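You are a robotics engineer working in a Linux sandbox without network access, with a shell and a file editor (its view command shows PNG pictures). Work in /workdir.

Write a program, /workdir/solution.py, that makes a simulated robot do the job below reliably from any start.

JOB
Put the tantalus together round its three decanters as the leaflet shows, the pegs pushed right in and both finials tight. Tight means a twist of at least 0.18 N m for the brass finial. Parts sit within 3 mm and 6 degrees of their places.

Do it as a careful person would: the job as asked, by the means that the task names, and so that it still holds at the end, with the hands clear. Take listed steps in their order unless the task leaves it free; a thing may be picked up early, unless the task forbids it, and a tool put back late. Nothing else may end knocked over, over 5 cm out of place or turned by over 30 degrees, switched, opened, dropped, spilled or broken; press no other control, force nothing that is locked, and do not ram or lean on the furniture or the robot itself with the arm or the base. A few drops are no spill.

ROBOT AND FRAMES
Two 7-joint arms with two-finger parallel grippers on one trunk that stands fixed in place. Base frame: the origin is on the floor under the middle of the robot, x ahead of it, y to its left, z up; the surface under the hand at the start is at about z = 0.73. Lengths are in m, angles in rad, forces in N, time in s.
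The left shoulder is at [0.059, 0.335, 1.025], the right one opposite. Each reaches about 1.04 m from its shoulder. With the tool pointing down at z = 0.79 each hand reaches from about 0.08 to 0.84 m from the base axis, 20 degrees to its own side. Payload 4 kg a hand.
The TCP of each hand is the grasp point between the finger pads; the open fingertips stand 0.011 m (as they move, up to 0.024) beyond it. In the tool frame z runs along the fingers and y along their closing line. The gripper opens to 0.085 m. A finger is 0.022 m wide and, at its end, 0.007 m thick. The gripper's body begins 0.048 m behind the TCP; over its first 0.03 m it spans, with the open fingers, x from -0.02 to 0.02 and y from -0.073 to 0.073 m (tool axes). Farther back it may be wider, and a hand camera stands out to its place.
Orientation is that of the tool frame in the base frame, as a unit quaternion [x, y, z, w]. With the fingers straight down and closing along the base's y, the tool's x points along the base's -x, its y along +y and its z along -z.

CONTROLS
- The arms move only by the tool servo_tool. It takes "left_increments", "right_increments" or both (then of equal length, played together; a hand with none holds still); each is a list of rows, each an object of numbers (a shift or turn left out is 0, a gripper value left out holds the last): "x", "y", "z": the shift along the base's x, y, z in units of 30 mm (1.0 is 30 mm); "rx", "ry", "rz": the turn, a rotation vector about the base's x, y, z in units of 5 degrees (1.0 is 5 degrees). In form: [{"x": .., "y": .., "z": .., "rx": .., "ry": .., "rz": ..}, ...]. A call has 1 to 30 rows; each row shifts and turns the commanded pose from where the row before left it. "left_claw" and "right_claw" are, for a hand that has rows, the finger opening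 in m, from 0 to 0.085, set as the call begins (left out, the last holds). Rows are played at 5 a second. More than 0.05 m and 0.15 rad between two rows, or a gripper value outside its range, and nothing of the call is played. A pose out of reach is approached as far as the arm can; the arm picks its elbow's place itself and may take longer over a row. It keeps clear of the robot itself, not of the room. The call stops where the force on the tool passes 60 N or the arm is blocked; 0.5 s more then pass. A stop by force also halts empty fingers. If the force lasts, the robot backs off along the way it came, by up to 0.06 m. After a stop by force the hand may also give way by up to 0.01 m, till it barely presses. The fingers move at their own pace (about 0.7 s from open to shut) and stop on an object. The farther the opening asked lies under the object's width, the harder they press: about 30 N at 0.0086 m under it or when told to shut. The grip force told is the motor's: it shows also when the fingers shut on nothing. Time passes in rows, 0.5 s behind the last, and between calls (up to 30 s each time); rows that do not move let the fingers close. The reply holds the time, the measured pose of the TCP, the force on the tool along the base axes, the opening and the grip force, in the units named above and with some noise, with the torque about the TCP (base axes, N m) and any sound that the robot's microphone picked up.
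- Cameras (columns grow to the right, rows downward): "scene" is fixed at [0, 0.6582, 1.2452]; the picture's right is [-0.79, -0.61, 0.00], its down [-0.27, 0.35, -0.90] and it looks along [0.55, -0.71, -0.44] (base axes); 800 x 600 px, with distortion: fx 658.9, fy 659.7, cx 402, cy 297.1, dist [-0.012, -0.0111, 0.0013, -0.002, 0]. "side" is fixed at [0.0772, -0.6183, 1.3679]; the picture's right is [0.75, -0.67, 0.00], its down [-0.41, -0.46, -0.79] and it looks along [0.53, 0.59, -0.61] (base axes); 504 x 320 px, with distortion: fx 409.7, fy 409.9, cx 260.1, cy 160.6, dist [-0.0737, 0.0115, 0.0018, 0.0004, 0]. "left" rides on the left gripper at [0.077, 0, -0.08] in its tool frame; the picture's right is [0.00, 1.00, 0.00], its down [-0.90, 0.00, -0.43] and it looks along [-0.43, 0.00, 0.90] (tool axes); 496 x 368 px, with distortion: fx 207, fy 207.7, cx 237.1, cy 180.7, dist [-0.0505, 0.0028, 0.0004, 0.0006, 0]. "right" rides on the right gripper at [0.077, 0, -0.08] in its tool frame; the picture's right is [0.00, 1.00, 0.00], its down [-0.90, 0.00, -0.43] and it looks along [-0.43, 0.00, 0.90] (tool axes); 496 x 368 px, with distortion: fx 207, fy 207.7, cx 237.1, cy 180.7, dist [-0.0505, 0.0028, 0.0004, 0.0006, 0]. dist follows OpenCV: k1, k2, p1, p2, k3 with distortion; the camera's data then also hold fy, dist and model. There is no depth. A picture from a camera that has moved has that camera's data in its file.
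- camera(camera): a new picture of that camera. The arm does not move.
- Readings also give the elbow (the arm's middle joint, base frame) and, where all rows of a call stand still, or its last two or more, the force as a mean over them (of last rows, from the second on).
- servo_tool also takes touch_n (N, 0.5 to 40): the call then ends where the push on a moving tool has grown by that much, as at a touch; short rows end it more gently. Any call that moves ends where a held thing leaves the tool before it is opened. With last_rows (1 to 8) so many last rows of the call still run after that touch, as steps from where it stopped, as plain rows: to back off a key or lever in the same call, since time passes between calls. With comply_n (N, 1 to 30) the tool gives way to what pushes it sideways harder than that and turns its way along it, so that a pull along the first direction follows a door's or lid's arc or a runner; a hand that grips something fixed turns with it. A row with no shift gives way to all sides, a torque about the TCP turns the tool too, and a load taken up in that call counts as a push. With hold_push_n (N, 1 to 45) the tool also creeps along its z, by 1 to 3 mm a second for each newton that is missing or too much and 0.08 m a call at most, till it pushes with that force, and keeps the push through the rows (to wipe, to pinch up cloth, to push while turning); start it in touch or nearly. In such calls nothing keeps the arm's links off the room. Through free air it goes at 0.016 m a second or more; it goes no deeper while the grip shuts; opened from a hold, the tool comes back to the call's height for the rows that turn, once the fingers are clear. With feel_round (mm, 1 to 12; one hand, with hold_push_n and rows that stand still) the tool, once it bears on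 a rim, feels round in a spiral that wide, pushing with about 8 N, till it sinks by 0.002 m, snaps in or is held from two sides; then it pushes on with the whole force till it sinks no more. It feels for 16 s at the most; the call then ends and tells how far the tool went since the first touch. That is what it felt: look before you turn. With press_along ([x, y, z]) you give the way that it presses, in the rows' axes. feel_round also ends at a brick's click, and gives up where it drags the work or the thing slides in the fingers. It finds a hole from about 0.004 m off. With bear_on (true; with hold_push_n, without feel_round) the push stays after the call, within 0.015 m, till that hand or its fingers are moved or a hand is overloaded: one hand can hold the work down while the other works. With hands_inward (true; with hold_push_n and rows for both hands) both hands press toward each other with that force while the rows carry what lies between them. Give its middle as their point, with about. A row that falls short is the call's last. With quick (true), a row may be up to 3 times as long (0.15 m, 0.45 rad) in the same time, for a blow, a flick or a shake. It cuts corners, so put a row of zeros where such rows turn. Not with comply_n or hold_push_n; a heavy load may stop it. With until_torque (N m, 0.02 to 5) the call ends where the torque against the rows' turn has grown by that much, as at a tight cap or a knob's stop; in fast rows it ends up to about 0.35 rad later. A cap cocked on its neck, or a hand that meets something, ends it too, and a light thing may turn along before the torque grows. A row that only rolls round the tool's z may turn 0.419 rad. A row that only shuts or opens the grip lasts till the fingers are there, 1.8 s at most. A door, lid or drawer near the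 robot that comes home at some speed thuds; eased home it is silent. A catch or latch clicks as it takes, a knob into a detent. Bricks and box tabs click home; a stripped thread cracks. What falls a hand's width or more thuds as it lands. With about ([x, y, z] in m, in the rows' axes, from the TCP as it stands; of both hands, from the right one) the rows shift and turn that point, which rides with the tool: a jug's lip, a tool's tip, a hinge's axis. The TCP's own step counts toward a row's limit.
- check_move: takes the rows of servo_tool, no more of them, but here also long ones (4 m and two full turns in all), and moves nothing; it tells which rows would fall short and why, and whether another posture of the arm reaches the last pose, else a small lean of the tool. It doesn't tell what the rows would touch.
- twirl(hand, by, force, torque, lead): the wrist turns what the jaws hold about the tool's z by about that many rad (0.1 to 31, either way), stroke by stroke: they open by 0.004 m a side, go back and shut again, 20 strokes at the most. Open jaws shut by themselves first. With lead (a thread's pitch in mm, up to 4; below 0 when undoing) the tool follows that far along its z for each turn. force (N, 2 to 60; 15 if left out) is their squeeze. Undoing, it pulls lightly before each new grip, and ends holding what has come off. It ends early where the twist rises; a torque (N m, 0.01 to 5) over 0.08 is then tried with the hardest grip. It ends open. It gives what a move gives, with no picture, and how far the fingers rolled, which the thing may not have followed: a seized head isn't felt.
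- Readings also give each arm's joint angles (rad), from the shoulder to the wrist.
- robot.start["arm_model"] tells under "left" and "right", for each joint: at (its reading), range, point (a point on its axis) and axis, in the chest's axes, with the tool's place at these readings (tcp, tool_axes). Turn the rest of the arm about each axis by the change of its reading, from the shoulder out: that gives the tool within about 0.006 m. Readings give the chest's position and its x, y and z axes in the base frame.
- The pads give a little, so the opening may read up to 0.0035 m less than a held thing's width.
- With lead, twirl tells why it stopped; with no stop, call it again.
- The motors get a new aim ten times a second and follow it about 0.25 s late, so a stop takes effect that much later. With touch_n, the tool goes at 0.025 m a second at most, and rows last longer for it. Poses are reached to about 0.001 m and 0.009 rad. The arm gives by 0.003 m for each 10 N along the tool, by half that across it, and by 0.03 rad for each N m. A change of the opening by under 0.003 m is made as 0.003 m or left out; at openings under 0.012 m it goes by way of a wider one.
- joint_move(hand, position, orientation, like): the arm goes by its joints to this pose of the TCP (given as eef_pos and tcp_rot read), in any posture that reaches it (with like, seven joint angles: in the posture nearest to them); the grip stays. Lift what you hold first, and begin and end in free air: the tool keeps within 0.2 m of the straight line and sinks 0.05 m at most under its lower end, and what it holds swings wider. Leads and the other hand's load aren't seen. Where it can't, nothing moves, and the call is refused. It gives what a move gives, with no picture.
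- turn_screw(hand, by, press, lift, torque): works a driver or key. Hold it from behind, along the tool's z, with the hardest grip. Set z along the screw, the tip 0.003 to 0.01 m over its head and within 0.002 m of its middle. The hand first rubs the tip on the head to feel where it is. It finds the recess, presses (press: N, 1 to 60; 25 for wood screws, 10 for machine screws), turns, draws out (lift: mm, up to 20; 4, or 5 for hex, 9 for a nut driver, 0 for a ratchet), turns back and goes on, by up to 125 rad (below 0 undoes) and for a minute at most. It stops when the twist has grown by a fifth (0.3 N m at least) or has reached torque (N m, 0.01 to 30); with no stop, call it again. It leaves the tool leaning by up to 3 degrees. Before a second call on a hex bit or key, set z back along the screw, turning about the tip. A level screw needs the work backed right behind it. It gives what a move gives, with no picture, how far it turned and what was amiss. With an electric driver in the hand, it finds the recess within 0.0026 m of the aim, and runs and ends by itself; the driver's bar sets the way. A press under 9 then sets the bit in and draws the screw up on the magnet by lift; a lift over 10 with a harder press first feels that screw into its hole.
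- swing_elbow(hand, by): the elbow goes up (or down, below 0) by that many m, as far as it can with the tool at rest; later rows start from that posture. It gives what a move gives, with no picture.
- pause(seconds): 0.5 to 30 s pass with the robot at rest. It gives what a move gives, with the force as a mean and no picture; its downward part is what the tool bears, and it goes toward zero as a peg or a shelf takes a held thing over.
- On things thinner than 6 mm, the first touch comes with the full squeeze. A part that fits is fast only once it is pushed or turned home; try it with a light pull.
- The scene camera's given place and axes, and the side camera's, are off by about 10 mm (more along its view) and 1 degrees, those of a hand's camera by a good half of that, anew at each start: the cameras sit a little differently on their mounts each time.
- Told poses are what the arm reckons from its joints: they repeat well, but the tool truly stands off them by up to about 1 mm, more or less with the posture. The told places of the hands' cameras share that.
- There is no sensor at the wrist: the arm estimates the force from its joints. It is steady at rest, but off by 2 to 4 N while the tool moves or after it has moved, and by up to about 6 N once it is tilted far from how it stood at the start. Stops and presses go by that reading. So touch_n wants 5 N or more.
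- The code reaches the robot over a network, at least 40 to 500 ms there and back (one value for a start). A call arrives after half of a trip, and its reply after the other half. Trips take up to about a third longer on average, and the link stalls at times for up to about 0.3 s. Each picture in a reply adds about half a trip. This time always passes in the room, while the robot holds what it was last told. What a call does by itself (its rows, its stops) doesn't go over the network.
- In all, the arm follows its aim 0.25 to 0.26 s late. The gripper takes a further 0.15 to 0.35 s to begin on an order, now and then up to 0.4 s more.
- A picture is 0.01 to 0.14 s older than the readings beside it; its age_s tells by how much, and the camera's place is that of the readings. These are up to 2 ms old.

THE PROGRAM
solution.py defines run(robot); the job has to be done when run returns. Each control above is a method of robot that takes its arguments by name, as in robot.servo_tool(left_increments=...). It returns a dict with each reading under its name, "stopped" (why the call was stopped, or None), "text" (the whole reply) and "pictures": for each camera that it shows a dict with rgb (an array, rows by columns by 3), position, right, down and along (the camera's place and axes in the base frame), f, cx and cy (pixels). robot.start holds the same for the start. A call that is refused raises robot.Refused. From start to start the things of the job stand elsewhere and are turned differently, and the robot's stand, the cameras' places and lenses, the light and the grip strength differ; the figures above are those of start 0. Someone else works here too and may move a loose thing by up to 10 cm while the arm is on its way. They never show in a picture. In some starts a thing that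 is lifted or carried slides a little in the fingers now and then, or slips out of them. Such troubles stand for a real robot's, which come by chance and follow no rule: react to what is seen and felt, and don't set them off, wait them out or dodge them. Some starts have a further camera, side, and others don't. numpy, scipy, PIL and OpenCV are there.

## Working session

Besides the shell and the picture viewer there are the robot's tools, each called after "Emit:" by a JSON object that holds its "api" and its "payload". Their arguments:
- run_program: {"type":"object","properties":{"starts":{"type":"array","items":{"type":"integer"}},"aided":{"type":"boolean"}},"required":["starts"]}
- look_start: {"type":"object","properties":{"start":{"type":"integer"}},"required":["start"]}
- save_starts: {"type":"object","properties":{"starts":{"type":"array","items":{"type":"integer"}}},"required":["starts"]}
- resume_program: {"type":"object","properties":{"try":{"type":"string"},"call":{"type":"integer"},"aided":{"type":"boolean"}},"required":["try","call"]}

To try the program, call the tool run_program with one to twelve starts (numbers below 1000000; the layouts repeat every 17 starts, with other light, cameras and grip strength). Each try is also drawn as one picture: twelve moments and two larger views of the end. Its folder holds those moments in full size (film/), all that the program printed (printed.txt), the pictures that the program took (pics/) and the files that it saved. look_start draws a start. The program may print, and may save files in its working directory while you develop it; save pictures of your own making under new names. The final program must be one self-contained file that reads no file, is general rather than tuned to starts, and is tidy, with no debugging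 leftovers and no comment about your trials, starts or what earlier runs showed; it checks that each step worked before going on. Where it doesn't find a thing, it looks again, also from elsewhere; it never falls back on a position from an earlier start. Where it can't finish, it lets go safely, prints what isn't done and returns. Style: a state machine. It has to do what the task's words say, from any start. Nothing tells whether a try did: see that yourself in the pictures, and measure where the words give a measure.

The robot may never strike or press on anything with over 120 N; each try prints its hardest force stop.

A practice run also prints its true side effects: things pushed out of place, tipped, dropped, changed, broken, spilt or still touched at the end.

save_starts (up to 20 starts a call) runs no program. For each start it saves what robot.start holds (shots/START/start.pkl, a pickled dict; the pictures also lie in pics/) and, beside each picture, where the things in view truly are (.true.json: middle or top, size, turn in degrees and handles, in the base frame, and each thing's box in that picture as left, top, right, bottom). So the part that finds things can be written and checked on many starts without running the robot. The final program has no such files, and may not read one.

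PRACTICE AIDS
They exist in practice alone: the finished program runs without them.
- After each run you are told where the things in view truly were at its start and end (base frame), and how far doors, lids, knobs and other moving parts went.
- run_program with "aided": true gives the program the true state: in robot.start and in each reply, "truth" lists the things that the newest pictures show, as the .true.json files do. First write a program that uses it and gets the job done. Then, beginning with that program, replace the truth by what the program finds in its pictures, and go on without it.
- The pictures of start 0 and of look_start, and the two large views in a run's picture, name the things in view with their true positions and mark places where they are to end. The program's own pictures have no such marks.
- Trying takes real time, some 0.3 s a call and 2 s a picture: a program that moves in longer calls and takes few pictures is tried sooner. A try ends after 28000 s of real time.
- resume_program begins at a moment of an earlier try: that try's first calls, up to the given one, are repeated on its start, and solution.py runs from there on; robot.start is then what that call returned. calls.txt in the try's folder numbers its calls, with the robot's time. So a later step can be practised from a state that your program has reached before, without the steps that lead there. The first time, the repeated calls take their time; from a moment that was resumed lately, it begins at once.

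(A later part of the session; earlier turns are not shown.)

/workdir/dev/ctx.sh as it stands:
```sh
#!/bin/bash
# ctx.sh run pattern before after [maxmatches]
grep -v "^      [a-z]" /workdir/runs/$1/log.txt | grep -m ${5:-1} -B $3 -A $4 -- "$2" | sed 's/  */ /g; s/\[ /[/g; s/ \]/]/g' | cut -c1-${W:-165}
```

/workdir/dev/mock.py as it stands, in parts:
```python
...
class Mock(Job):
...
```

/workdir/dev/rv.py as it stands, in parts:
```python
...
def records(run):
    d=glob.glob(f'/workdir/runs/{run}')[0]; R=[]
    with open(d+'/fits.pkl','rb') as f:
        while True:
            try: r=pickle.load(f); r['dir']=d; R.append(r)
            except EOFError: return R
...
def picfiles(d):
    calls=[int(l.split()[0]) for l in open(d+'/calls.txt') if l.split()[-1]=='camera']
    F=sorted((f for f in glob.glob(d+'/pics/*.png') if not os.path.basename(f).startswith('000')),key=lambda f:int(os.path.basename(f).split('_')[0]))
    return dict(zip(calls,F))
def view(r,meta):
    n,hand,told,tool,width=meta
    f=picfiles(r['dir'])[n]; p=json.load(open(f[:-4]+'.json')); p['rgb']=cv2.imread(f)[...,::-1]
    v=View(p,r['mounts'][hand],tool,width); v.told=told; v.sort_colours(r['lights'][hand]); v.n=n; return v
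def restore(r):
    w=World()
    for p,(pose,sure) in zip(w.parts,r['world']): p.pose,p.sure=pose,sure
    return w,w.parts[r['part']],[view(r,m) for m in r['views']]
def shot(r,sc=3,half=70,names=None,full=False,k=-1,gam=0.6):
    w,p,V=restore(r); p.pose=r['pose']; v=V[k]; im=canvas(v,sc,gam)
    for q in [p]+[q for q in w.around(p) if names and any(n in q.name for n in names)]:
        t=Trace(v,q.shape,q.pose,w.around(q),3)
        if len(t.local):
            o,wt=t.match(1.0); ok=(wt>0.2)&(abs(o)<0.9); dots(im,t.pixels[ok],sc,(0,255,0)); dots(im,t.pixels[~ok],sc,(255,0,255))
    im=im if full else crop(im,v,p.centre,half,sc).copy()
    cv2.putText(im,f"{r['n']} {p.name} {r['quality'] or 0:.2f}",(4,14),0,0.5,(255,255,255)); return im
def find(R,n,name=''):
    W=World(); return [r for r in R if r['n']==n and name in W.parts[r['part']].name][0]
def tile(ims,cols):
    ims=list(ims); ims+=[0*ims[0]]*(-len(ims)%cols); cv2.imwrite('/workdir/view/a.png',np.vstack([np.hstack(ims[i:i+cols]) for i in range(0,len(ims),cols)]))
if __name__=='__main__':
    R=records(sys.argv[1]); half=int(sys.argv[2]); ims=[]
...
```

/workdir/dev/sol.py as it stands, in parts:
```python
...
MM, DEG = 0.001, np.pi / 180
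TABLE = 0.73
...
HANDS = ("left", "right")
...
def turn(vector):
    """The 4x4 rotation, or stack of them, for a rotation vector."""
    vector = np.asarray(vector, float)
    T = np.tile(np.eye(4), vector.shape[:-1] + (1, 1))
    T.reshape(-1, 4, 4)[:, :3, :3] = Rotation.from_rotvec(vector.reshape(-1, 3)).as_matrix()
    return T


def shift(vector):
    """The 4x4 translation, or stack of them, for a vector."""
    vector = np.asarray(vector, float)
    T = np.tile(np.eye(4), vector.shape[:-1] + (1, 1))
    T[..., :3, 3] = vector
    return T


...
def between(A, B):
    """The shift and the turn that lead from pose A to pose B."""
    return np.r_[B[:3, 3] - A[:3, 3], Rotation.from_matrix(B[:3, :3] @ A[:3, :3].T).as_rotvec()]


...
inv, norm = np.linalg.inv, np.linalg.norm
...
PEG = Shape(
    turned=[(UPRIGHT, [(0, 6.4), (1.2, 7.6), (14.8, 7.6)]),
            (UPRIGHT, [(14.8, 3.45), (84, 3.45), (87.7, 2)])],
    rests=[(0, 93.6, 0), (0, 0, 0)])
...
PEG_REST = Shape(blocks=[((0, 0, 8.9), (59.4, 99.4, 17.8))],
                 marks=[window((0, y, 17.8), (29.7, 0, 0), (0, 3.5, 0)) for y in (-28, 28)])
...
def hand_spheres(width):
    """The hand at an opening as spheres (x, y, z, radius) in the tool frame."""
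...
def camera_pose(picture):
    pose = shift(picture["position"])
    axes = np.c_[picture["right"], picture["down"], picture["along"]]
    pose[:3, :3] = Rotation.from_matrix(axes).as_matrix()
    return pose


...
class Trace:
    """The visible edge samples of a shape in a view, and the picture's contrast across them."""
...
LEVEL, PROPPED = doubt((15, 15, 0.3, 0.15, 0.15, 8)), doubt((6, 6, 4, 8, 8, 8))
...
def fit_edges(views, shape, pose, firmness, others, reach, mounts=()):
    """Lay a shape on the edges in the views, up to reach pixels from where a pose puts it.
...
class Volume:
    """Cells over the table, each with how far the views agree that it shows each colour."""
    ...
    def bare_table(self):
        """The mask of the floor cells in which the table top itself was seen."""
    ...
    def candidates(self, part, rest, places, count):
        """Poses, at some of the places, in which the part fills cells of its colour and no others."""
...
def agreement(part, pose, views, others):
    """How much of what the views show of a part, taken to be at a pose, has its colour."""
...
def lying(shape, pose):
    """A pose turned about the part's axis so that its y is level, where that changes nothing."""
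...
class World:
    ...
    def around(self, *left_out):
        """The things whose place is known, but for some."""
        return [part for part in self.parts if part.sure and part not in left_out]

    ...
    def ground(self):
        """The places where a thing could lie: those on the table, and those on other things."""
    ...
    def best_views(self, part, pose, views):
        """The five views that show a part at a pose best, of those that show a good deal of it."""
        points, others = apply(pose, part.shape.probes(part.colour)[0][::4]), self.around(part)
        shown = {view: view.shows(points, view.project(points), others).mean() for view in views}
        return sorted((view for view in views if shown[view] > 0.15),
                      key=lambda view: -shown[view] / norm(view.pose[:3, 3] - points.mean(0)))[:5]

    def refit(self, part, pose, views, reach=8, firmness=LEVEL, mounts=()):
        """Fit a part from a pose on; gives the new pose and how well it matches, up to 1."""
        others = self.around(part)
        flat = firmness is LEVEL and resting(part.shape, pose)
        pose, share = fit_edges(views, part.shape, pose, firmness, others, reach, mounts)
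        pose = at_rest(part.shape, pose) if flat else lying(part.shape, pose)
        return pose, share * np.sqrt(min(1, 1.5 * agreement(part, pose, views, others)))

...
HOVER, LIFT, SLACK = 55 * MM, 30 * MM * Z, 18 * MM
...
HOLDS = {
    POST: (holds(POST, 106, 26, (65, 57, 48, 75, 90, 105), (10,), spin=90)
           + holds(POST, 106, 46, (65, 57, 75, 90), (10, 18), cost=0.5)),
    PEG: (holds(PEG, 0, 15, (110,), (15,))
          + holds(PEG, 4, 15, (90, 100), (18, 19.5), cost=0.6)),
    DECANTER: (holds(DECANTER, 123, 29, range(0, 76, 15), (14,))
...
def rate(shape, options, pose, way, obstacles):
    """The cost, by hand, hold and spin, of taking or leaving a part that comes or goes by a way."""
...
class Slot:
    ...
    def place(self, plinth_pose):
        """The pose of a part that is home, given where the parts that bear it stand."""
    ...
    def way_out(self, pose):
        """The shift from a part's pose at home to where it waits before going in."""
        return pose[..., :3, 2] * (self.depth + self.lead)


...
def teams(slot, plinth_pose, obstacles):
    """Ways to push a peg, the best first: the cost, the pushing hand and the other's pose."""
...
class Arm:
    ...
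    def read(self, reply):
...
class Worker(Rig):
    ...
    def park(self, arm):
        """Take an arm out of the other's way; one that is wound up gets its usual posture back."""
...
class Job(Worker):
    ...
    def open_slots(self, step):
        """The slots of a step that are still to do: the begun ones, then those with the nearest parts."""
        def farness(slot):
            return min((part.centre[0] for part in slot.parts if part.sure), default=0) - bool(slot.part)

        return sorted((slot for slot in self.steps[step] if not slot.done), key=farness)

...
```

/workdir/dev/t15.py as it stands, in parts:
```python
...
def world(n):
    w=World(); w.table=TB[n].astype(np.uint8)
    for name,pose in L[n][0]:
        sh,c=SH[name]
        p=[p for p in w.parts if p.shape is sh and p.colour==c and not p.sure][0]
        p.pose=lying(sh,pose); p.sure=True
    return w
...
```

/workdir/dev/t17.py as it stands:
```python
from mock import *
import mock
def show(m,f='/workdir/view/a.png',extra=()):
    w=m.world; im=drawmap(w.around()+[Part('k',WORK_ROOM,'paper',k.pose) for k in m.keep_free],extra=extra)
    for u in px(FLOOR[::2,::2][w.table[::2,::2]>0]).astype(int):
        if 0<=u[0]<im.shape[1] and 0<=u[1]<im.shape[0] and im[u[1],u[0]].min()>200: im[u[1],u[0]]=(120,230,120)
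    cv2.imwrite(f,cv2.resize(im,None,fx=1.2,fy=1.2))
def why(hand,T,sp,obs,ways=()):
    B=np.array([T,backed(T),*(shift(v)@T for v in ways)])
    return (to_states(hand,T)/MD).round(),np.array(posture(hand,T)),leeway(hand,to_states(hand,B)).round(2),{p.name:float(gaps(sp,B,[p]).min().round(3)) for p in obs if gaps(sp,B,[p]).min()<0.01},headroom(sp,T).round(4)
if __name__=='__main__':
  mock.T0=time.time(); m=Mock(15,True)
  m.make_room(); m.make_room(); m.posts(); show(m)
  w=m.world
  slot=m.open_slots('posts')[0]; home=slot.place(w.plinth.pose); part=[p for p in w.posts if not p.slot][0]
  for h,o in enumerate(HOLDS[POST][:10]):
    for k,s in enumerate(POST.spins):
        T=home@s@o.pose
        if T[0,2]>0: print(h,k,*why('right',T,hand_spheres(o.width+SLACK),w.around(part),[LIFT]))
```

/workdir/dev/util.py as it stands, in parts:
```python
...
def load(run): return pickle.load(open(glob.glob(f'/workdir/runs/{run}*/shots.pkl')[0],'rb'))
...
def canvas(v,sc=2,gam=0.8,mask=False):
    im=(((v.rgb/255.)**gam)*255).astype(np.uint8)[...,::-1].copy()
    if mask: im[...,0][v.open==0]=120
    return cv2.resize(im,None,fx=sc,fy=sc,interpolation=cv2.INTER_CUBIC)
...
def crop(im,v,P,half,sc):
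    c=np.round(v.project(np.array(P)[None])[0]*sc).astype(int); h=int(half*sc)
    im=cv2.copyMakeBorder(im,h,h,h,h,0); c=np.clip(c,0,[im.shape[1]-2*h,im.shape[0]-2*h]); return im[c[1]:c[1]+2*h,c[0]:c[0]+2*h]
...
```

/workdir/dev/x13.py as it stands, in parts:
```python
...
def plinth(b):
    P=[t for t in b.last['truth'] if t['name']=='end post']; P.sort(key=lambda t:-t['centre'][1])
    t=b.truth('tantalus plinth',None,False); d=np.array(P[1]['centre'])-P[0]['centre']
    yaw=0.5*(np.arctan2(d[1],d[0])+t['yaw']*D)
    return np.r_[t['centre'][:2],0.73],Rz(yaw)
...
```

View /workdir/runs/020_start3/film.png

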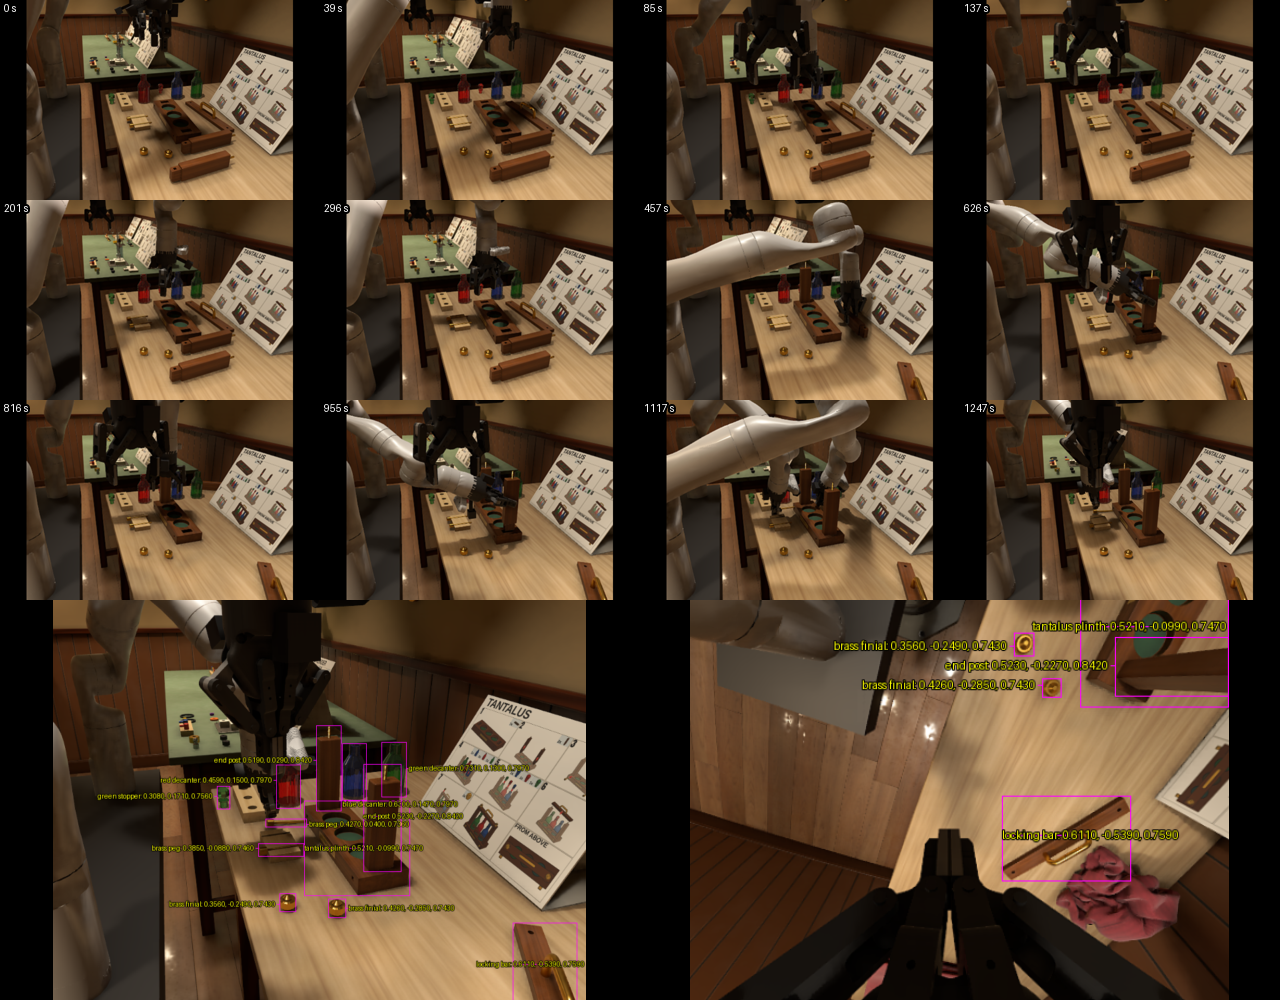

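```bash
cd /workdir/dev && cat > t27.py <<'EOF'
from rv import *
run=sys.argv[1]; R=records(run); ims=[]
for a in sys.argv[2:]:
    n,name=a.split(':'); r=find(R,int(n),name); w,p,V=restore(r); near,far=r['extra']
    p.pose=r['prior']; close=w.refit(p,p.pose,V,3,near); wide=w.refit(p,w.refit(p,p.pose,V,16,far)[0],V,3,far)
    for pose,q in (close,wide):
        t=Trace(V[-1],p.shape,pose,w.around(p),3)
        print(a,round(q,2),len(t.local),(between(p.pose,pose)/np.repeat((MM,DEG),3)).round(1))
        ims.append(shot(dict(r,pose=pose,quality=q),sc=2,full=True)[::1,150:-150])
tile(ims,2)
EOF
OMP_NUM_THREADS=1 python3 t27.py 020_start3 340:post
```

```text
340:post 0.79 42 [-0.7  0.5  0.   0.1  0.1 -0.1]
340:post 0.93 41 [-5.5  0.7  3.9  0.2 -0.3 -0.1]
```

View /workdir/view/a.png

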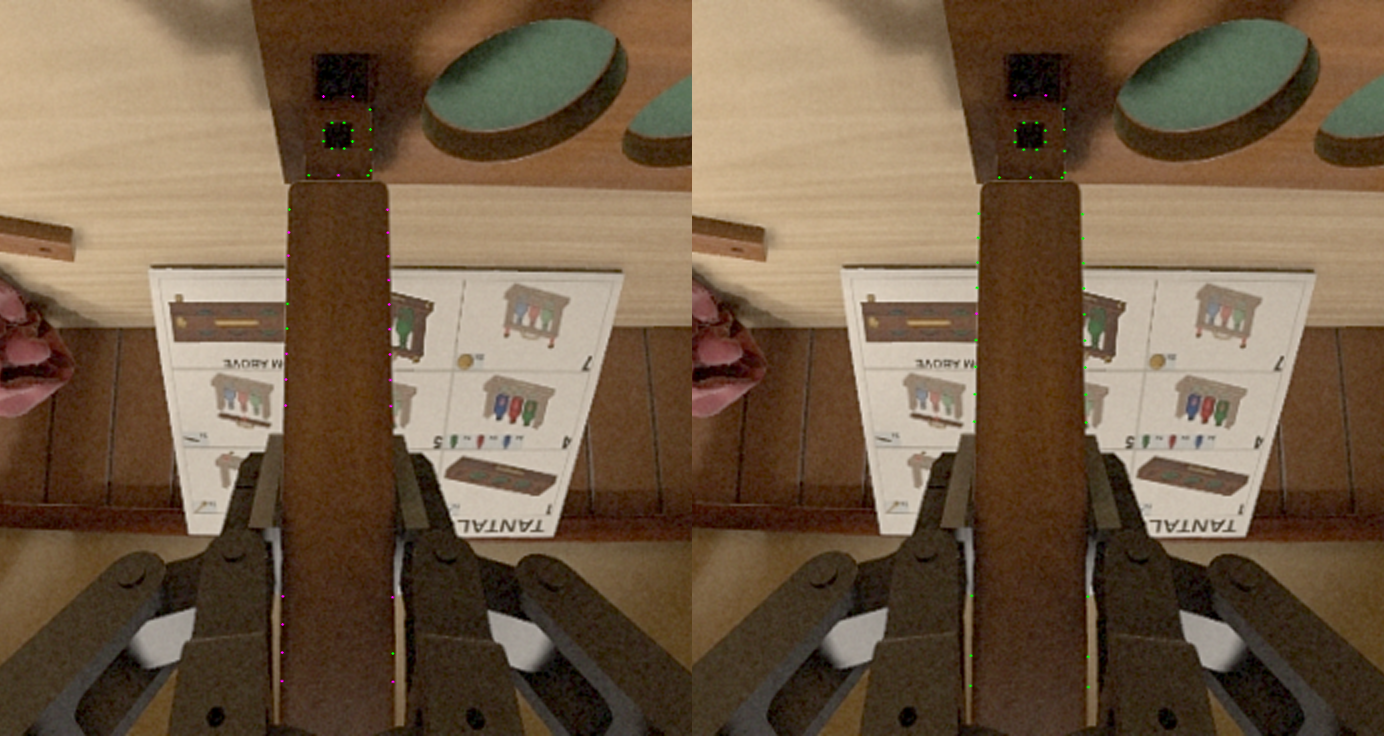

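```bash
cd /workdir && W=150 dev/ctx.sh 020_start3 "met something" 12 3 | grep -v "line_up"; echo ...; W=150 dev/ctx.sh 020_start3 "passed its limit" 42 12 | grep -v "line_up"
```

```text
 767 992 POSTS cpu 66
 767 992 MOVE_PLINTH cpu 66
 769 996 go l [527 -46 832 0 0 -1] n3 5s twist 52/45 bend 1.07 q [0.471, 0.925, -0.433, 1.19, 0.389, 1.101, 2.236]
 770 996 fit plinth q 0.83 x1 d [0.9 -0.3 0. 0. 0. -0.1] err [-0.4 0.5 -0.1] tilt 0/0 yaw -91.4/-91.0
 780 1012 fit plinth q 0.84 x1 d [-1.1 -0.7 0. 0. 0. -0.] err [-0.3 0.4 -0.1] tilt 0/0 yaw -91.3/-91.0
 780 1012 MOVE_PLINTH cpu 67
 780 1012 PEGS cpu 68
 781 1012 take peg left [342. -29. 756. 0. 4. 2.] -> [451. 21. 765. 30. -0. -1.] 
 783 1017 go l [346 -28 812 0 4 2] n3 5s twist 69/58 bend 0.78 q [0.576, 0.724, -0.449, 1.73, 0.339, 0.808, 1.939]
 784 1017 fit peg q 0.71 x1 d [0.6 -1.9 0. -0.1 -0. -1.4] err [-3.5 2.4 -10.] tilt 94/90
 789 1022 fit peg q 0.81 x1 d [8.3 -2.1 0. -0. -0. -0.5] err [4.7 0.4 -10.] tilt 94/90
 794 1027 fit peg q 0.66 x1 d [0.8 0.3 0. -0. 0. -0.] err [5.5 0.6 -10.] tilt 94/90
 799 1034 SETBACK the left hand met something on its way to the peg
 799 1034 RECOVER cpu 69
 804 1045 go l [300 420 1050 0 0 70] n2 4s twist 49/69 bend 1.34 q [-0.398, -0.106, -0.031, 1.948, -0.003, 1.304, 2.281]
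 804 1045 MAKE_ROOM cpu 69
...
 873 1132 fit peg held q 0.81 x1 d [0.1 0.2 0.2 -0. -0.2 0.4] err [-4.5 3.2 -3.3] tilt 90/92
 878 1137 fit peg held q 0.89 x1 d [-0. -0.2 -0.1 -0. -0. 0.] err [-4.3 2.9 -3.4] tilt 90/91
 881 1141 push 20.0 lim 14
 882 1142 l [2.6 0.4 -1.4] F [-7.3 -0.8 -0.5] | r [2.4 -0.7 0.3] F [5.3 2.2 -1.1]
 883 1144 l [1.3 -0.4 1.3] F [-11. -1.7 -0.9] | r [1.1 -0.7 0.2] F [10.2 3.5 -2.5]
 884 1146 l [0.3 -0.2 -1.1] F [-16.8 0.2 0.8] | r [-0.1 -0.1 -0.1] F [14.9 2.8 -1.8]
 885 1148 l [1.9 0.3 1.3] F [-15.8 -0.1 1.3] | r [-1. 0.7 -0.2] F [16.9 1.3 -0.1]
 886 1150 l [2.3 0.1 -0.4] F [-18. 0.9 0.5] | r [-1.5 0.4 0.2] F [18.8 1.7 0.]
 887 1151 l [-4.2 -1. 1.1] F [-11.8 0.7 -0.2] | r [-4.6 1. -0.3] F [15.1 0.8 -0.6]
 888 1153 l [0. 0.5 -0.1] F [-9.2 -0.2 2.3] | r [0.1 0.4 0.1] F [10.2 0.3 1.2]
 889 1155 l [0.5 -0.2 0.1] F [-7. -1.6 0.4] | r [0.5 0.7 -0.7] F [5.8 1.2 2.5]
 889 1155 -> gone 7.5 True
 891 1156 fit peg held q 0.80 x1 d [-0.1 -0.5 -0.3 0. 0.2 -0.3] err [4.3 2.1 -3.4] tilt 90/90
 896 1161 fit peg held q 0.89 x1 d [-0.2 -0. -0. 0. 0.1 -0.2] err [4.4 1.8 -3.3] tilt 90/90
 899 1164 fit peg held q 0.87 x1 d [-0.3 0.1 -0.1 0. -0. -0.1] err [3.1 2.6 -3.] tilt 90/90
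 905 1171 push 20.0 lim 14
 906 1172 l [2.8 -0.6 -0.3] F [-3.7 -1.5 1.5] | r [1.3 -0.2 0.] F [4.8 3.5 0.4]
 907 1174 l [2.3 0.2 0.2] F [-9.6 -0.4 0.7] | r [2.3 -1.2 0.1] F [9.4 4.5 -1.6]
 908 1176 l [0.3 0. -1.1] F [-13.2 0.3 0.2] | r [0.3 0.1 0.] F [13.9 3. -2.2]
 909 1178 l [-7.4 0.7 1.3] F [-8. -0.7 -2.7] | r [-7.1 1.9 0.] F [9.8 2.6 -1.3]
 910 1180 l [-0.3 0.1 0.6] F [-5.8 -1.2 -3.4] | r [0. 0.2 0.] F [4.7 1.7 -0.3]
 911 1182 l [0.4 0. 0.5] F [-0.1 -0.9 -2.3] | r [-0.1 0.3 -0.4] F [1.8 2.7 0.3]
 911 1182 -> gone 1.5 True
 913 1183 fit peg held q 0.89 x1 d [-0.2 -0.3 -0.2 0. 0.1 -0.3] err [3.5 2.2 -3.1] tilt 90/90
 918 1188 fit peg held q 0.83 x1 d [-0.3 -0. -0. 0. 0.1 -0.2] err [3. 2. -3.5] tilt 90/91
 921 1191 push 20.0 lim 14
 922 1193 l [3.1 0.3 -0.7] F [-10.2 -0.2 0.] | r [2.5 -0.7 0.3] F [9.2 3.6 -1.4]
 923 1195 l [1.4 0.1 0.2] F [-14.1 0. -0.5] | r [1.4 -0.5 0.] F [12.6 3.4 -1.7]
 924 1197 l [0.2 -0.1 -0.1] F [-18. 1.1 -1.1] | r [0. -0.2 0.] F [17.3 3.1 0.1]
 925 1198 l [-7.7 -1. 0.7] F [-11.6 0.8 -1.9] | r [-7.5 1.3 0.] F [14.8 1.2 -1.5]
 926 1200 l [0.5 0.3 0.5] F [-7.2 0. -1.8] | r [1. 0.7 -0.3] F [10.1 0. 1.1]
 926 1200 -> gone 0.8 True
 928 1201 fit peg held q 0.87 x1 d [0. 0.4 0. -0. -0.1 0.2] err [4.1 2.7 -2.8] tilt 90/90
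 933 1206 fit peg held q 0.74 x1 d [-3.6 -1.3 1. 0.1 4.9 3.5] err [1. -0.1 -2.7] tilt 95/91
 935 1208 go l [388 29 757 -30 3 177] n2 2s twist 236/251 bend 1.19 q [1.129, 0.972, 0.267, 1.484, 0.162, 1.094, -0.983]
 940 1213 fit peg held q 0.79 x1 d [0.8 0.8 -0.7 0.1 3. 0.6] err [2.2 0.4 -1.8] tilt 93/93
 945 1218 fit peg held q 0.87 x1 d [-0.6 0.3 0.2 0. 0.1 0.1] err [2.2 -0. 0.9] tilt 90/93
 953 1227 push 20.0 lim 14
 954 1229 l [0.2 0. -0.1] F [-34.6 -6. 42.] | r [0. 0. 0.1] F [15.4 0.6 -1.1]
 955 1230 STOPPED stopped in row 4 (left hand): the force on the tool passed its limit at 61 N (the readings are from after the stop); the commanded p
 955 1230 SETBACK stopped in row 4 (left hand): the force on the tool passed its limit at 61 N (the readings are from after the stop); the commanded p
 955 1230 RECOVER cpu 73
 958 1239 go r [301 -420 1049 0 0 290] n3 5s twist 242/292 bend 1.33 q [-1.395, 0.897, -2.182, 1.929, 0.712, 1.777, 1.075]
 958 1239 put_anywhere 
 958 1239 SETBACK there is no place to put the peg down
 958 1239 RECOVER cpu 73
 958 1239 put_anywhere 
 958 1239 SETBACK there is no place to put the peg down
 958 1239 RECOVER cpu 73
 958 1239 put_anywhere 
 958 1239 SETBACK there is no place to put the peg down
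 958 1239 RECOVER cpu 73
```

```bash
cd /workdir && grep -n "SURVEY\|SETBACK\|^      peg\|^      rack\|^      leaflet\|True .*err \[[^]]*[0-9][0-9]\.[^]]*\]\|False" runs/020_start3/log.txt | grep -v "gone\|no place" | sed 's/  */ /g' | cut -c1-150 | head -40; W=150 dev/ctx.sh 020_start3 "met something" 0 62 | grep -v "line_up\| go [lr]" | tail -48
```

```text
1: 0 0 SURVEY cpu 1
38: leaflet True [ 847.3 -176.8 863. ] err [ 3.3 -1.8 0. ] tilt 36/0
39: rack True [362.7 155.3 742.8] 
40: peg rest False 
50: peg True [ 433. -280.8 773.8] err [ 48. -192.8 27.8] tilt 0/90
51: peg True [380.2 -26.9 736. ] err [ -4.8 5.1 -10. ] tilt 94/90
54: 83 130 SURVEY cpu 25
84: leaflet True [ 847.3 -176.8 863. ] err [ 3.3 -1.8 0. ] tilt 36/0
85: rack True [362.7 155.3 742.8] 
86: peg rest False 
96: peg True [382.1 -86.7 736. ] err [ -2.9 1.3 -10. ] tilt 94/90
97: peg True [382. -31.5 736. ] err [ -3. 0.5 -10. ] tilt 94/90
100: 152 224 SURVEY cpu 33
129: leaflet True [ 847.3 -176.8 863. ] err [ 3.3 -1.8 0. ] tilt 36/0
130: rack True [362.7 155.3 742.8] 
131: peg rest False 
141: peg True [382. -86.9 736. ] err [ -3. 1.1 -10. ] tilt 94/90
142: peg True [381.3 -28.2 736. ] err [ -3.7 3.8 -10. ] tilt 94/90
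297: 530 697 SETBACK the post does not go in
307: 545 725 SURVEY cpu 53
336: leaflet True [ 847.3 -176.8 863. ] err [ 3.3 -1.8 0. ] tilt 36/0
337: rack True [362.7 155.3 742.8] 
338: peg rest False 
348: peg True [382. -87.1 736. ] err [ -3. 0.9 -10. ] tilt 94/90
349: peg True [380.9 -27.7 736. ] err [ -4.1 4.3 -10. ] tilt 94/90
439: 799 1034 SETBACK the left hand met something on its way to the peg
518: 955 1230 SETBACK stopped in row 4 (left hand): the force on the tool passed its limit at 61 N (the readings are from after the stop); the command
 808 1052 fit peg q 0.58 x1 d [-1.8 -0.5 0. 0. -0. 0.4] err [3.7 0.2 -10.] tilt 94/90
 813 1057 fit peg q 0.55 x1 d [-3. -0.1 0. 0. 0. 0.6] err [0.7 0.1 -10.] tilt 94/90
 818 1062 fit peg q 0.90 x1 d [-5.9 -0.1 0. -0. -0. -0.8] err [-5.3 -0. -10.] tilt 94/90
 824 1070 fit peg q 0.69 x1 d [-4.4 0.8 0. 0. -0. 0.] err [-9.7 0.8 -10.] tilt 94/90
 830 1078 -> w 15.4 F [0.9 0.4 -0.9]
 833 1080 back_up 
 837 1090 -> [589 16 766 -30 -5 177] F [3.3 4.1 -0.2]
 837 1090 feed 
 838 1090 fit peg held q 0.85 x1 d [4.2 -3.6 5.2 -0. -2. -1.3] err [-4.4 2.7 -4.3] tilt 88/93
 843 1096 fit peg held q 0.80 x1 d [-0. 0. 0.1 0. 0. -0.] err [-4.9 2.8 -4.1] tilt 90/91
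 846 1098 fit peg held q 0.83 x1 d [0.1 -0. 0. 0. 0. 0.] err [-4.3 3. -3.7] tilt 90/91
 854 1108 push 20.0 lim 14
 855 1110 l [2.8 0.3 -0.7] F [-4.6 -0.4 0.2] | r [1.3 -0.7 0.3] F [3. 2.7 -0.]
 856 1111 l [2.6 0.1 -0.6] F [-8.1 0.3 1.6] | r [2.5 -0.7 0.2] F [7. 2.2 -0.4]
 857 1113 l [0. -1. 0.5] F [-10. 1.4 0.8] | r [0.2 0.1 0.] F [12.2 2. -2.]
 858 1115 l [-0.4 -0.1 0.8] F [-16.7 0. -1.2] | r [-0.6 -0.1 -0.1] F [15.8 1.4 -1.9]
 859 1117 l [-6.8 0.5 0.6] F [-9.6 -0.5 -0.] | r [-6.6 2.6 -0.4] F [12.3 1.4 -1.3]
 860 1118 l [0. 0.2 0.2] F [-6.9 -0. 0.4] | r [-0.1 -0.1 0.] F [7.6 1.5 0.7]
 861 1120 l [-0.1 0.2 -0.3] F [-2.6 -1.4 0.6] | r [0.2 0.1 -0.1] F [3.7 2. 1.8]
 862 1122 l [0.2 -0.5 -0.1] F [-2.1 0.4 0.3] | r [0.3 0.2 -1.7] F [0. 2.3 0.8]
 862 1122 -> gone 1.6 True
 864 1123 fit peg held q 0.85 x1 d [-0.3 -0. 0.3 -0. 0. 0.2] err [-4.3 2.9 -4.2] tilt 90/92
 868 1127 fit peg held q 0.77 x1 d [0. 0.4 0.3 -0. -0.2 0.5] err [-4.6 3. -4.] tilt 90/92
 873 1132 fit peg held q 0.81 x1 d [0.1 0.2 0.2 -0. -0.2 0.4] err [-4.5 3.2 -3.3] tilt 90/92
 878 1137 fit peg held q 0.89 x1 d [-0. -0.2 -0.1 -0. -0. 0.] err [-4.3 2.9 -3.4] tilt 90/91
 881 1141 push 20.0 lim 14
 882 1142 l [2.6 0.4 -1.4] F [-7.3 -0.8 -0.5] | r [2.4 -0.7 0.3] F [5.3 2.2 -1.1]
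 883 1144 l [1.3 -0.4 1.3] F [-11. -1.7 -0.9] | r [1.1 -0.7 0.2] F [10.2 3.5 -2.5]
 884 1146 l [0.3 -0.2 -1.1] F [-16.8 0.2 0.8] | r [-0.1 -0.1 -0.1] F [14.9 2.8 -1.8]
 885 1148 l [1.9 0.3 1.3] F [-15.8 -0.1 1.3] | r [-1. 0.7 -0.2] F [16.9 1.3 -0.1]
 886 1150 l [2.3 0.1 -0.4] F [-18. 0.9 0.5] | r [-1.5 0.4 0.2] F [18.8 1.7 0.]
 887 1151 l [-4.2 -1. 1.1] F [-11.8 0.7 -0.2] | r [-4.6 1. -0.3] F [15.1 0.8 -0.6]
 888 1153 l [0. 0.5 -0.1] F [-9.2 -0.2 2.3] | r [0.1 0.4 0.1] F [10.2 0.3 1.2]
 889 1155 l [0.5 -0.2 0.1] F [-7. -1.6 0.4] | r [0.5 0.7 -0.7] F [5.8 1.2 2.5]
 889 1155 -> gone 7.5 True
 891 1156 fit peg held q 0.80 x1 d [-0.1 -0.5 -0.3 0. 0.2 -0.3] err [4.3 2.1 -3.4] tilt 90/90
 896 1161 fit peg held q 0.89 x1 d [-0.2 -0. -0. 0. 0.1 -0.2] err [4.4 1.8 -3.3] tilt 90/90
 899 1164 fit peg held q 0.87 x1 d [-0.3 0.1 -0.1 0. -0. -0.1] err [3.1 2.6 -3.] tilt 90/90
 905 1171 push 20.0 lim 14
 906 1172 l [2.8 -0.6 -0.3] F [-3.7 -1.5 1.5] | r [1.3 -0.2 0.] F [4.8 3.5 0.4]
 907 1174 l [2.3 0.2 0.2] F [-9.6 -0.4 0.7] | r [2.3 -1.2 0.1] F [9.4 4.5 -1.6]
 908 1176 l [0.3 0. -1.1] F [-13.2 0.3 0.2] | r [0.3 0.1 0.] F [13.9 3. -2.2]
 909 1178 l [-7.4 0.7 1.3] F [-8. -0.7 -2.7] | r [-7.1 1.9 0.] F [9.8 2.6 -1.3]
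 910 1180 l [-0.3 0.1 0.6] F [-5.8 -1.2 -3.4] | r [0. 0.2 0.] F [4.7 1.7 -0.3]
 911 1182 l [0.4 0. 0.5] F [-0.1 -0.9 -2.3] | r [-0.1 0.3 -0.4] F [1.8 2.7 0.3]
 911 1182 -> gone 1.5 True
 913 1183 fit peg held q 0.89 x1 d [-0.2 -0.3 -0.2 0. 0.1 -0.3] err [3.5 2.2 -3.1] tilt 90/90
 918 1188 fit peg held q 0.83 x1 d [-0.3 -0. -0. 0. 0.1 -0.2] err [3. 2. -3.5] tilt 90/91
```

```bash
cd /workdir/dev && cat >> rv.py <<'EOF'
EOF
python3 - <<'EOF'
s=open('/workdir/dev/rv.py').read()
s=s.replace("if __name__=='__main__':","""def survey_views(R,r,a,b):
    cit={}
    for q in R:
        for (n,hand,told,tool,width) in q['views']: cit[hand]=inv(tool)@told
    V=[]
    for n,f in picfiles(r['dir']).items():
        if a<=n<=b:
            hand='left' if 'left' in f else 'right'; told=camera_pose(json.load(open(f[:-4]+'.json')))
            V.append(view(r,(n,hand,told,told@inv(cit.get(hand,list(cit.values())[0])),0.085)))
    return V
if __name__=='__main__':""")
open('/workdir/dev/rv.py','w').write(s)
EOF
cat > t28.py <<'EOF'
from rv import *
R=records('020_start3'); r=R[0]; w,_,_=restore(r)
V=survey_views(R,r,0,70); print(len(V))
rest=w.peg_rest; true=shift((0.388,-0.060,TABLE))@turn(Z*0)
near=w.best_views(rest,true,V)
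pose,q=w.refit(rest,w.refit(rest,true,near)[0],near,4); print(pose[:3,3],q,fit_edges(near,PEG_REST,pose,LEVEL,w.around(rest),4)[1],agreement(rest,pose,near,w.around(rest)))
for p in w.pegs: p.sure=False
print(w.refit(rest,pose,near,4)[1],agreement(rest,pose,near,w.around(rest)))
vol=Volume(V); w.table|=vol.bare_table()
for c in vol.candidates(rest,PEG_REST.rests[0],w.ground()[0],5): print(c[:3,3].round(3),np.arctan2(c[1,0],c[0,0]).round(2))
ims=[]
for v in near[:4]:
    im=canvas(v,3,0.8); ims.append(crop(im,v,pose[:3,3],55,3).copy())
    m=cv2.resize(cv2.cvtColor(v.colours[...,7],cv2.COLOR_GRAY2BGR),None,fx=3,fy=3); ims.append(crop(m,v,pose[:3,3],55,3).copy())
tile(ims,4)
EOF
OMP_NUM_THREADS=1 python3 t28.py
```

```text
20
[ 0.39 -0.06  0.73] 0.4526040747949915 0.7047619047619048 0.2749544917146771
0.44808056845795874 0.2749544917146771
[ 0.39 -0.04  0.73] 1.63
[ 0.39 -0.08  0.73] -1.63
[ 0.81 -0.47  0.73] 0.0
[ 0.91 -0.51  0.73] -1.63
[ 0.41 -0.04  0.73] -1.63
```

View /workdir/view/a.png

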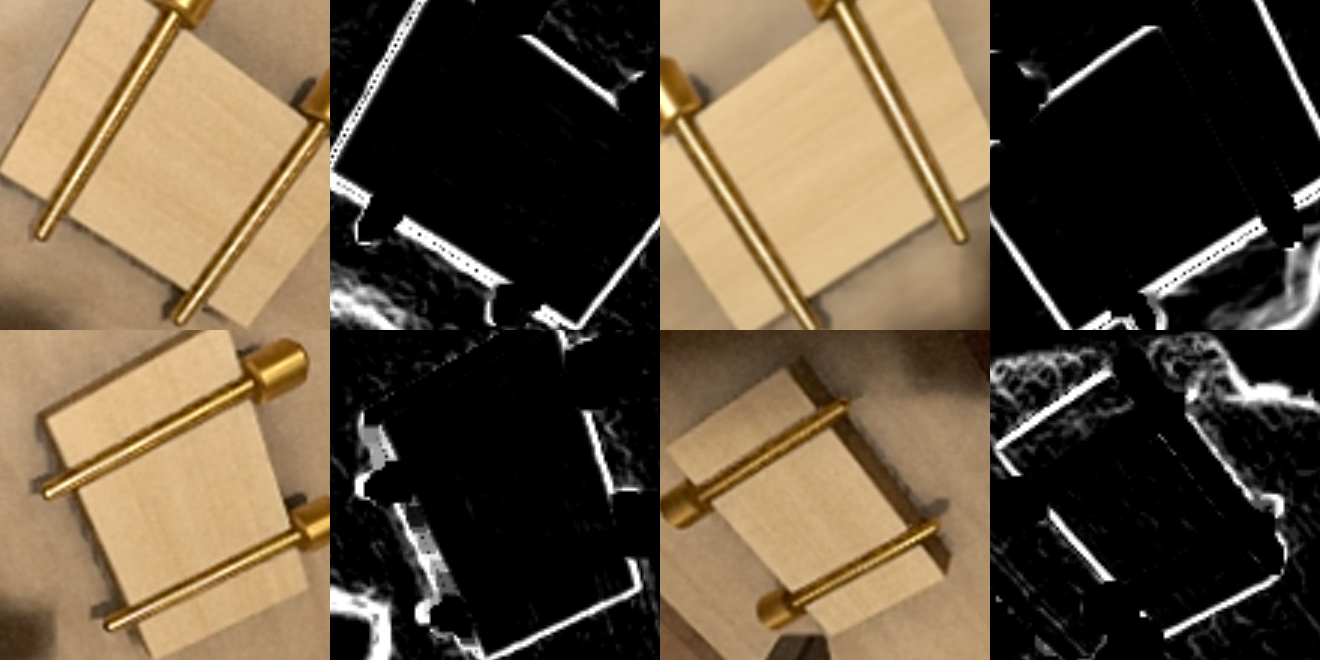

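```bash
cd /workdir && grep -v "^      [a-eg-z]" runs/020_start12/log.txt | awk '/finial slipped/{f=1} f' | grep -v " go [lr]\|line_up\|cpu\|short:" | sed 's/  */ /g; s/\[ /[/g; s/ \]/]/g' | cut -c1-150 | head -50; W=150 dev/ctx.sh 020_start12 "finial slipped" 12 0 2 | grep -v cpu
```

```text
1113 1698 SETBACK the finial slipped out of the fingers
1156 1758 look_round 
1170 1790 -> 4 views
1170 1790 look_round 
1185 1819 -> 4 views
1185 1819 look_round 
1200 1846 -> 4 views
1200 1846 -> 
 finial True [460.4 -338. 741.7] err [-0.6 -1. -0.3] tilt 138/139
 finial True [306.9 -452.3 743.] err [3.9 2.7 0.] tilt 0/0
1201 1846 take finial right [465. -352. 751. 0. 63. 288.] -> [382. -275. 759. -12. -28. 308.] stop
1204 1853 fit finial q 0.78 x1 d [-0.4 -0.4 0. 0.4 -1.2 1.1] err [-1. -1.4 -0.3] tilt 138/139
1209 1858 fit finial q 0.81 x1 d [0.4 -0. 0. -0.1 0.2 -0.2] err [-0.6 -1.4 -0.3] tilt 138/139
1214 1866 fit finial q 0.79 x1 d [-0.2 0. 0. 0.1 -0.3 0.3] err [-0.8 -1.4 -0.3] tilt 138/139
1217 1871 -> w 25.6 F [1.6 1.6 -0.3]
1219 1875 put_down 
1220 1875 fit finial held q 0.41 x1 d [-0.2 0.2 -0.1 0.1 0. -0.] err [0.1 -0.3 0.2] tilt 48/49
1224 1880 lower F [-0.1 -1.9 -3.4]
1226 1884 -> [0.2 0.2 1.1 -0.4 -0.2 0.2] F [1.1 -1.5 0.8]
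1229 1888 fit finial q 0.49 x1 d [11.2 -10.3 0. -4.8 3.8 6.7] err [-3.5 6.8 2.2] tilt 48/139
1230 1888 take finial right [408. -302. 756. -7. 48. 319.] -> [512. 53. 968. 0. 0. 266.] 
1233 1893 fit finial q 0.55 x1 d [9. -10. 0. -2.8 1.6 3.6] err [5.5 -3.1 2.2] tilt 48/139
1233 1893 SETBACK the finial has been moved
1238 1900 take finial right [416. -310. 755. -2. -48. 156.] -> [512. 53. 966. 0. 0. 86.] 
1241 1906 fit finial q 0.63 x1 d [-9.8 4. 0. -1.3 0.6 1.6] err [-4.4 0.8 2.2] tilt 48/139
1241 1906 SETBACK the finial has been moved
1246 1915 take finial right [405. -305. 754. -1. -48. 157.] -> [512. 53. 964. 0. 0. 86.] 
1249 1920 fit finial q 0.63 x1 d [0.4 -0.2 0. -0.9 0.4 1.1] err [-3.9 0.6 2.2] tilt 48/139
1251 1922 fit finial q 0.63 x1 d [0.7 -0.4 0. -0.1 0. 0.1] err [-3.3 0.3 2.2] tilt 48/139
1257 1930 fit finial q 0.50 x1 d [1.1 -0.7 0. -0.4 0.1 0.4] err [-2.2 -0.4 2.2] tilt 48/139
1263 1940 -> w 25.2 F [1.3 1.6 0.6]
1265 1942 STOPPED stopped in row 7 (right hand): the held thing left the tool; the commanded pose is now the measured one
1265 1942 SOUND thud
1265 1942 SETBACK the finial slipped out of the fingers
1306 1998 look_round 
1320 2030 -> 4 views
1320 2030 look_round 
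1335 2057 -> 4 views
1335 2057 look_round 
1349 2084 -> 4 views
1349 2084 -> 
 finial True [368.9 -273.6 741.7] err [-2.1 1.4 -1.3] tilt 138/180
 finial True [303. -454.7 743.] err [-0. 0.3 0.] tilt 0/0
1349 2084 SETBACK the hands don't get at the finial
1354 2092 take finial right [307. -455. 756. 0. -15. 180.] -> [554. -315. 756. -0. -15. 180.] stop
1357 2097 fit finial q 0.82 x1 d [-1.4 -0.4 0. 0. 0. 0.] err [-1.4 -0.1 0.] tilt 0/0
1363 2106 fit finial q 0.86 x1 d [0.1 0.2 0. 0. 0. 0.] err [-1.3 0.1 0.] tilt 0/0
1368 2114 -> w 25.6 F [1.5 -1.2 0.7]
1370 2117 put_down 
1371 2117 fit finial held q 0.71 x1 d [0.3 0.1 -0.1 -0. 0.1 -0.] err [-0.2 -0.5 -0.1] tilt 0/0
1099 1679 measure 
1099 1679 host post q None x1 d [0. 0. 0. 0. 0. 0.] err [-1.3 -1.1 0.7] tilt 0/0 yaw 86.1/86.0
1099 1679 host post q None x1 d [0. 0. 0. 0. 0. 0.] err [-0.5 -0.5 0.7] tilt 0/0 yaw 86.1/86.0
1099 1679 fit bar q 0.48 x1 d [-0.8 0.8 -0.3 -0.2 -1. 0.2] err [-0.3 -0.1 -0.3] tilt 1/0 yaw 86.2/-94.0
1099 1679 -> out -0.3
1100 1679 take finial right [476. -390. 757. 0. 0. 90.] -> [511. 53. 964. 0. 0. 86.] 
1102 1683 go r [476 -389 812 0 0 90] n3 5s twist 105/80 bend 0.67 q [-0.042, 0.59, 0.145, 1.922, -0.134, 0.641, -1.304]
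1103 1683 fit finial q 0.82 x1 d [0.1 0. 0. 0. 0. 0.] err [0.1 -0.6 0.] tilt 0/0
1109 1692 fit finial q 0.71 x1 d [0.1 0.5 0. 0. 0. 0.] err [0.2 -0.1 0.] tilt 0/0
1113 1698 STOPPED stopped in row 5 (right hand): the held thing left the tool; the commanded pose is now the measured one
1113 1698 SETBACK the finial slipped out of the fingers
--
1246 1915 take finial right [405. -305. 754. -1. -48. 157.] -> [512. 53. 964. 0. 0. 86.] 
1248 1920 go r [443 -322 790 -1 -48 157] n2 6s twist 178/162 bend 1.60 q [-0.021, 1.107, 0.241, 1.248, -0.349, 1.66, -0.042]
1249 1920 fit finial q 0.63 x1 d [0.4 -0.2 0. -0.9 0.4 1.1] err [-3.9 0.6 2.2] tilt 48/139
1251 1922 fit finial q 0.63 x1 d [0.7 -0.4 0. -0.1 0. 0.1] err [-3.3 0.3 2.2] tilt 48/139
1257 1930 fit finial q 0.50 x1 d [1.1 -0.7 0. -0.4 0.1 0.4] err [-2.2 -0.4 2.2] tilt 48/139
1263 1940 -> w 25.2 F [1.3 1.6 0.6]
1265 1942 STOPPED stopped in row 7 (right hand): the held thing left the tool; the commanded pose is now the measured one
1265 1942 SOUND thud
1265 1942 SETBACK the finial slipped out of the fingers
```

```bash
cd /workdir/dev && cat > t29.py <<'EOF'
from t17 import *
from rv import *
def load(run,layout,n=None,steps=()):
    R=records(run); r=[r for r in R if n is None or r['n']<=n][-1]; w,p,_=restore(r); p.pose=r['pose']
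    mock.T0=time.time(); m=Mock(layout,True)
    for p,q in zip(m.world.parts,w.parts): p.pose,p.sure=q.pose,q.sure
    w=m.world
    for step in m.steps:
        for slot in m.steps[step]:
            at=(w.plinth.pose@slot.pose@shift(slot.parts[0].shape.middle))[:3,3]
            part=min(slot.parts,key=lambda p:norm(p.centre-at))
            if norm(part.centre-at)<0.008: part.slot=slot; slot.done=True
    for a in m.arms.values(): m.park(a)
    return m
if __name__=='__main__':
    m=load('020_start1',1); w=m.world; show(m)
    slot=m.open_slots('pegs')[0]; home=slot.place(w.plinth.pose); part=[p for p in w.pegs if not p.slot][0]
    print([(round(c,2),p) for c,p,_ in teams(slot,w.plinth.pose,w.around(w.plinth))][:8])
    for h,o in enumerate(HOLDS[PEG]):
        for nm,P in (('take',part.pose),('goal',shift(home[:3,2]*slot.short)@home)):
            c=rate(PEG,[o],P,LIFT if nm=='take' else slot.way_out(home)-home[:3,2]*slot.short,w.around(part)); print(h,nm,c.min(-1).round(2).T,end=' ')
        print()
    for hand in HANDS:
        T=lying(PEG,part.pose)@HOLDS[PEG][0].pose
        for s in PEG.spins[[0,12]]:
            T=lying(PEG,part.pose)@s@HOLDS[PEG][0].pose; print(hand,*why(hand,T,hand_spheres(0.033),w.around(part),[LIFT]))
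EOF
OMP_NUM_THREADS=1 python3 t29.py
```

```text
[(np.float64(0.01), 'left'), (np.float64(0.06), 'left'), (np.float64(0.09), 'left'), (np.float64(0.12), 'left'), (np.float64(0.12), 'left'), (np.float64(0.27), 'left'), (np.float64(0.35), 'left'), (np.float64(0.35), 'left')]
0 take [[inf inf]] 0 goal [[0.   0.13]] 
1 take [[inf inf]] 1 goal [[1.12 0.8 ]] 
2 take [[inf inf]] 2 goal [[0.1 0. ]] 
3 take [[inf inf]] 3 goal [[0.09 0.  ]] 
4 take [[inf inf]] 4 goal [[0.42 0.03]] 
5 take [[inf inf]] 5 goal [[0.41 0.02]] 
6 take [[inf inf]] 6 goal [[inf  0.]] 
7 take [[inf inf]] 7 goal [[inf  0.]] 
8 take [[inf inf]] 8 goal [[0.8  0.03]] 
9 take [[inf inf]] 9 goal [[0.79 0.02]] 
left [489. -89. 760.  -0. -20.   1.] [ 0.54 -0.92  0.63  1.51] [0.84 1.   0.95] {'peg rest': 0.002} 0.0052
left [489. -89. 732.   0. 160. 181.] [ 0.79 -0.92  2.16  5.56] [-1.06 -1.59 -0.79] {'peg rest': 0.002} -0.3411
right [489. -89. 760.  -0. -20. 361.] [0.41 0.65 0.37 4.47] [0.27 0.4  0.35] {'peg rest': 0.002} 0.0052
right [489. -89. 732.   0. 160. 181.] [0.71 0.65 2.54 0.47] [-2.78 -1.55 -3.28] {'peg rest': 0.002} -0.3411
```

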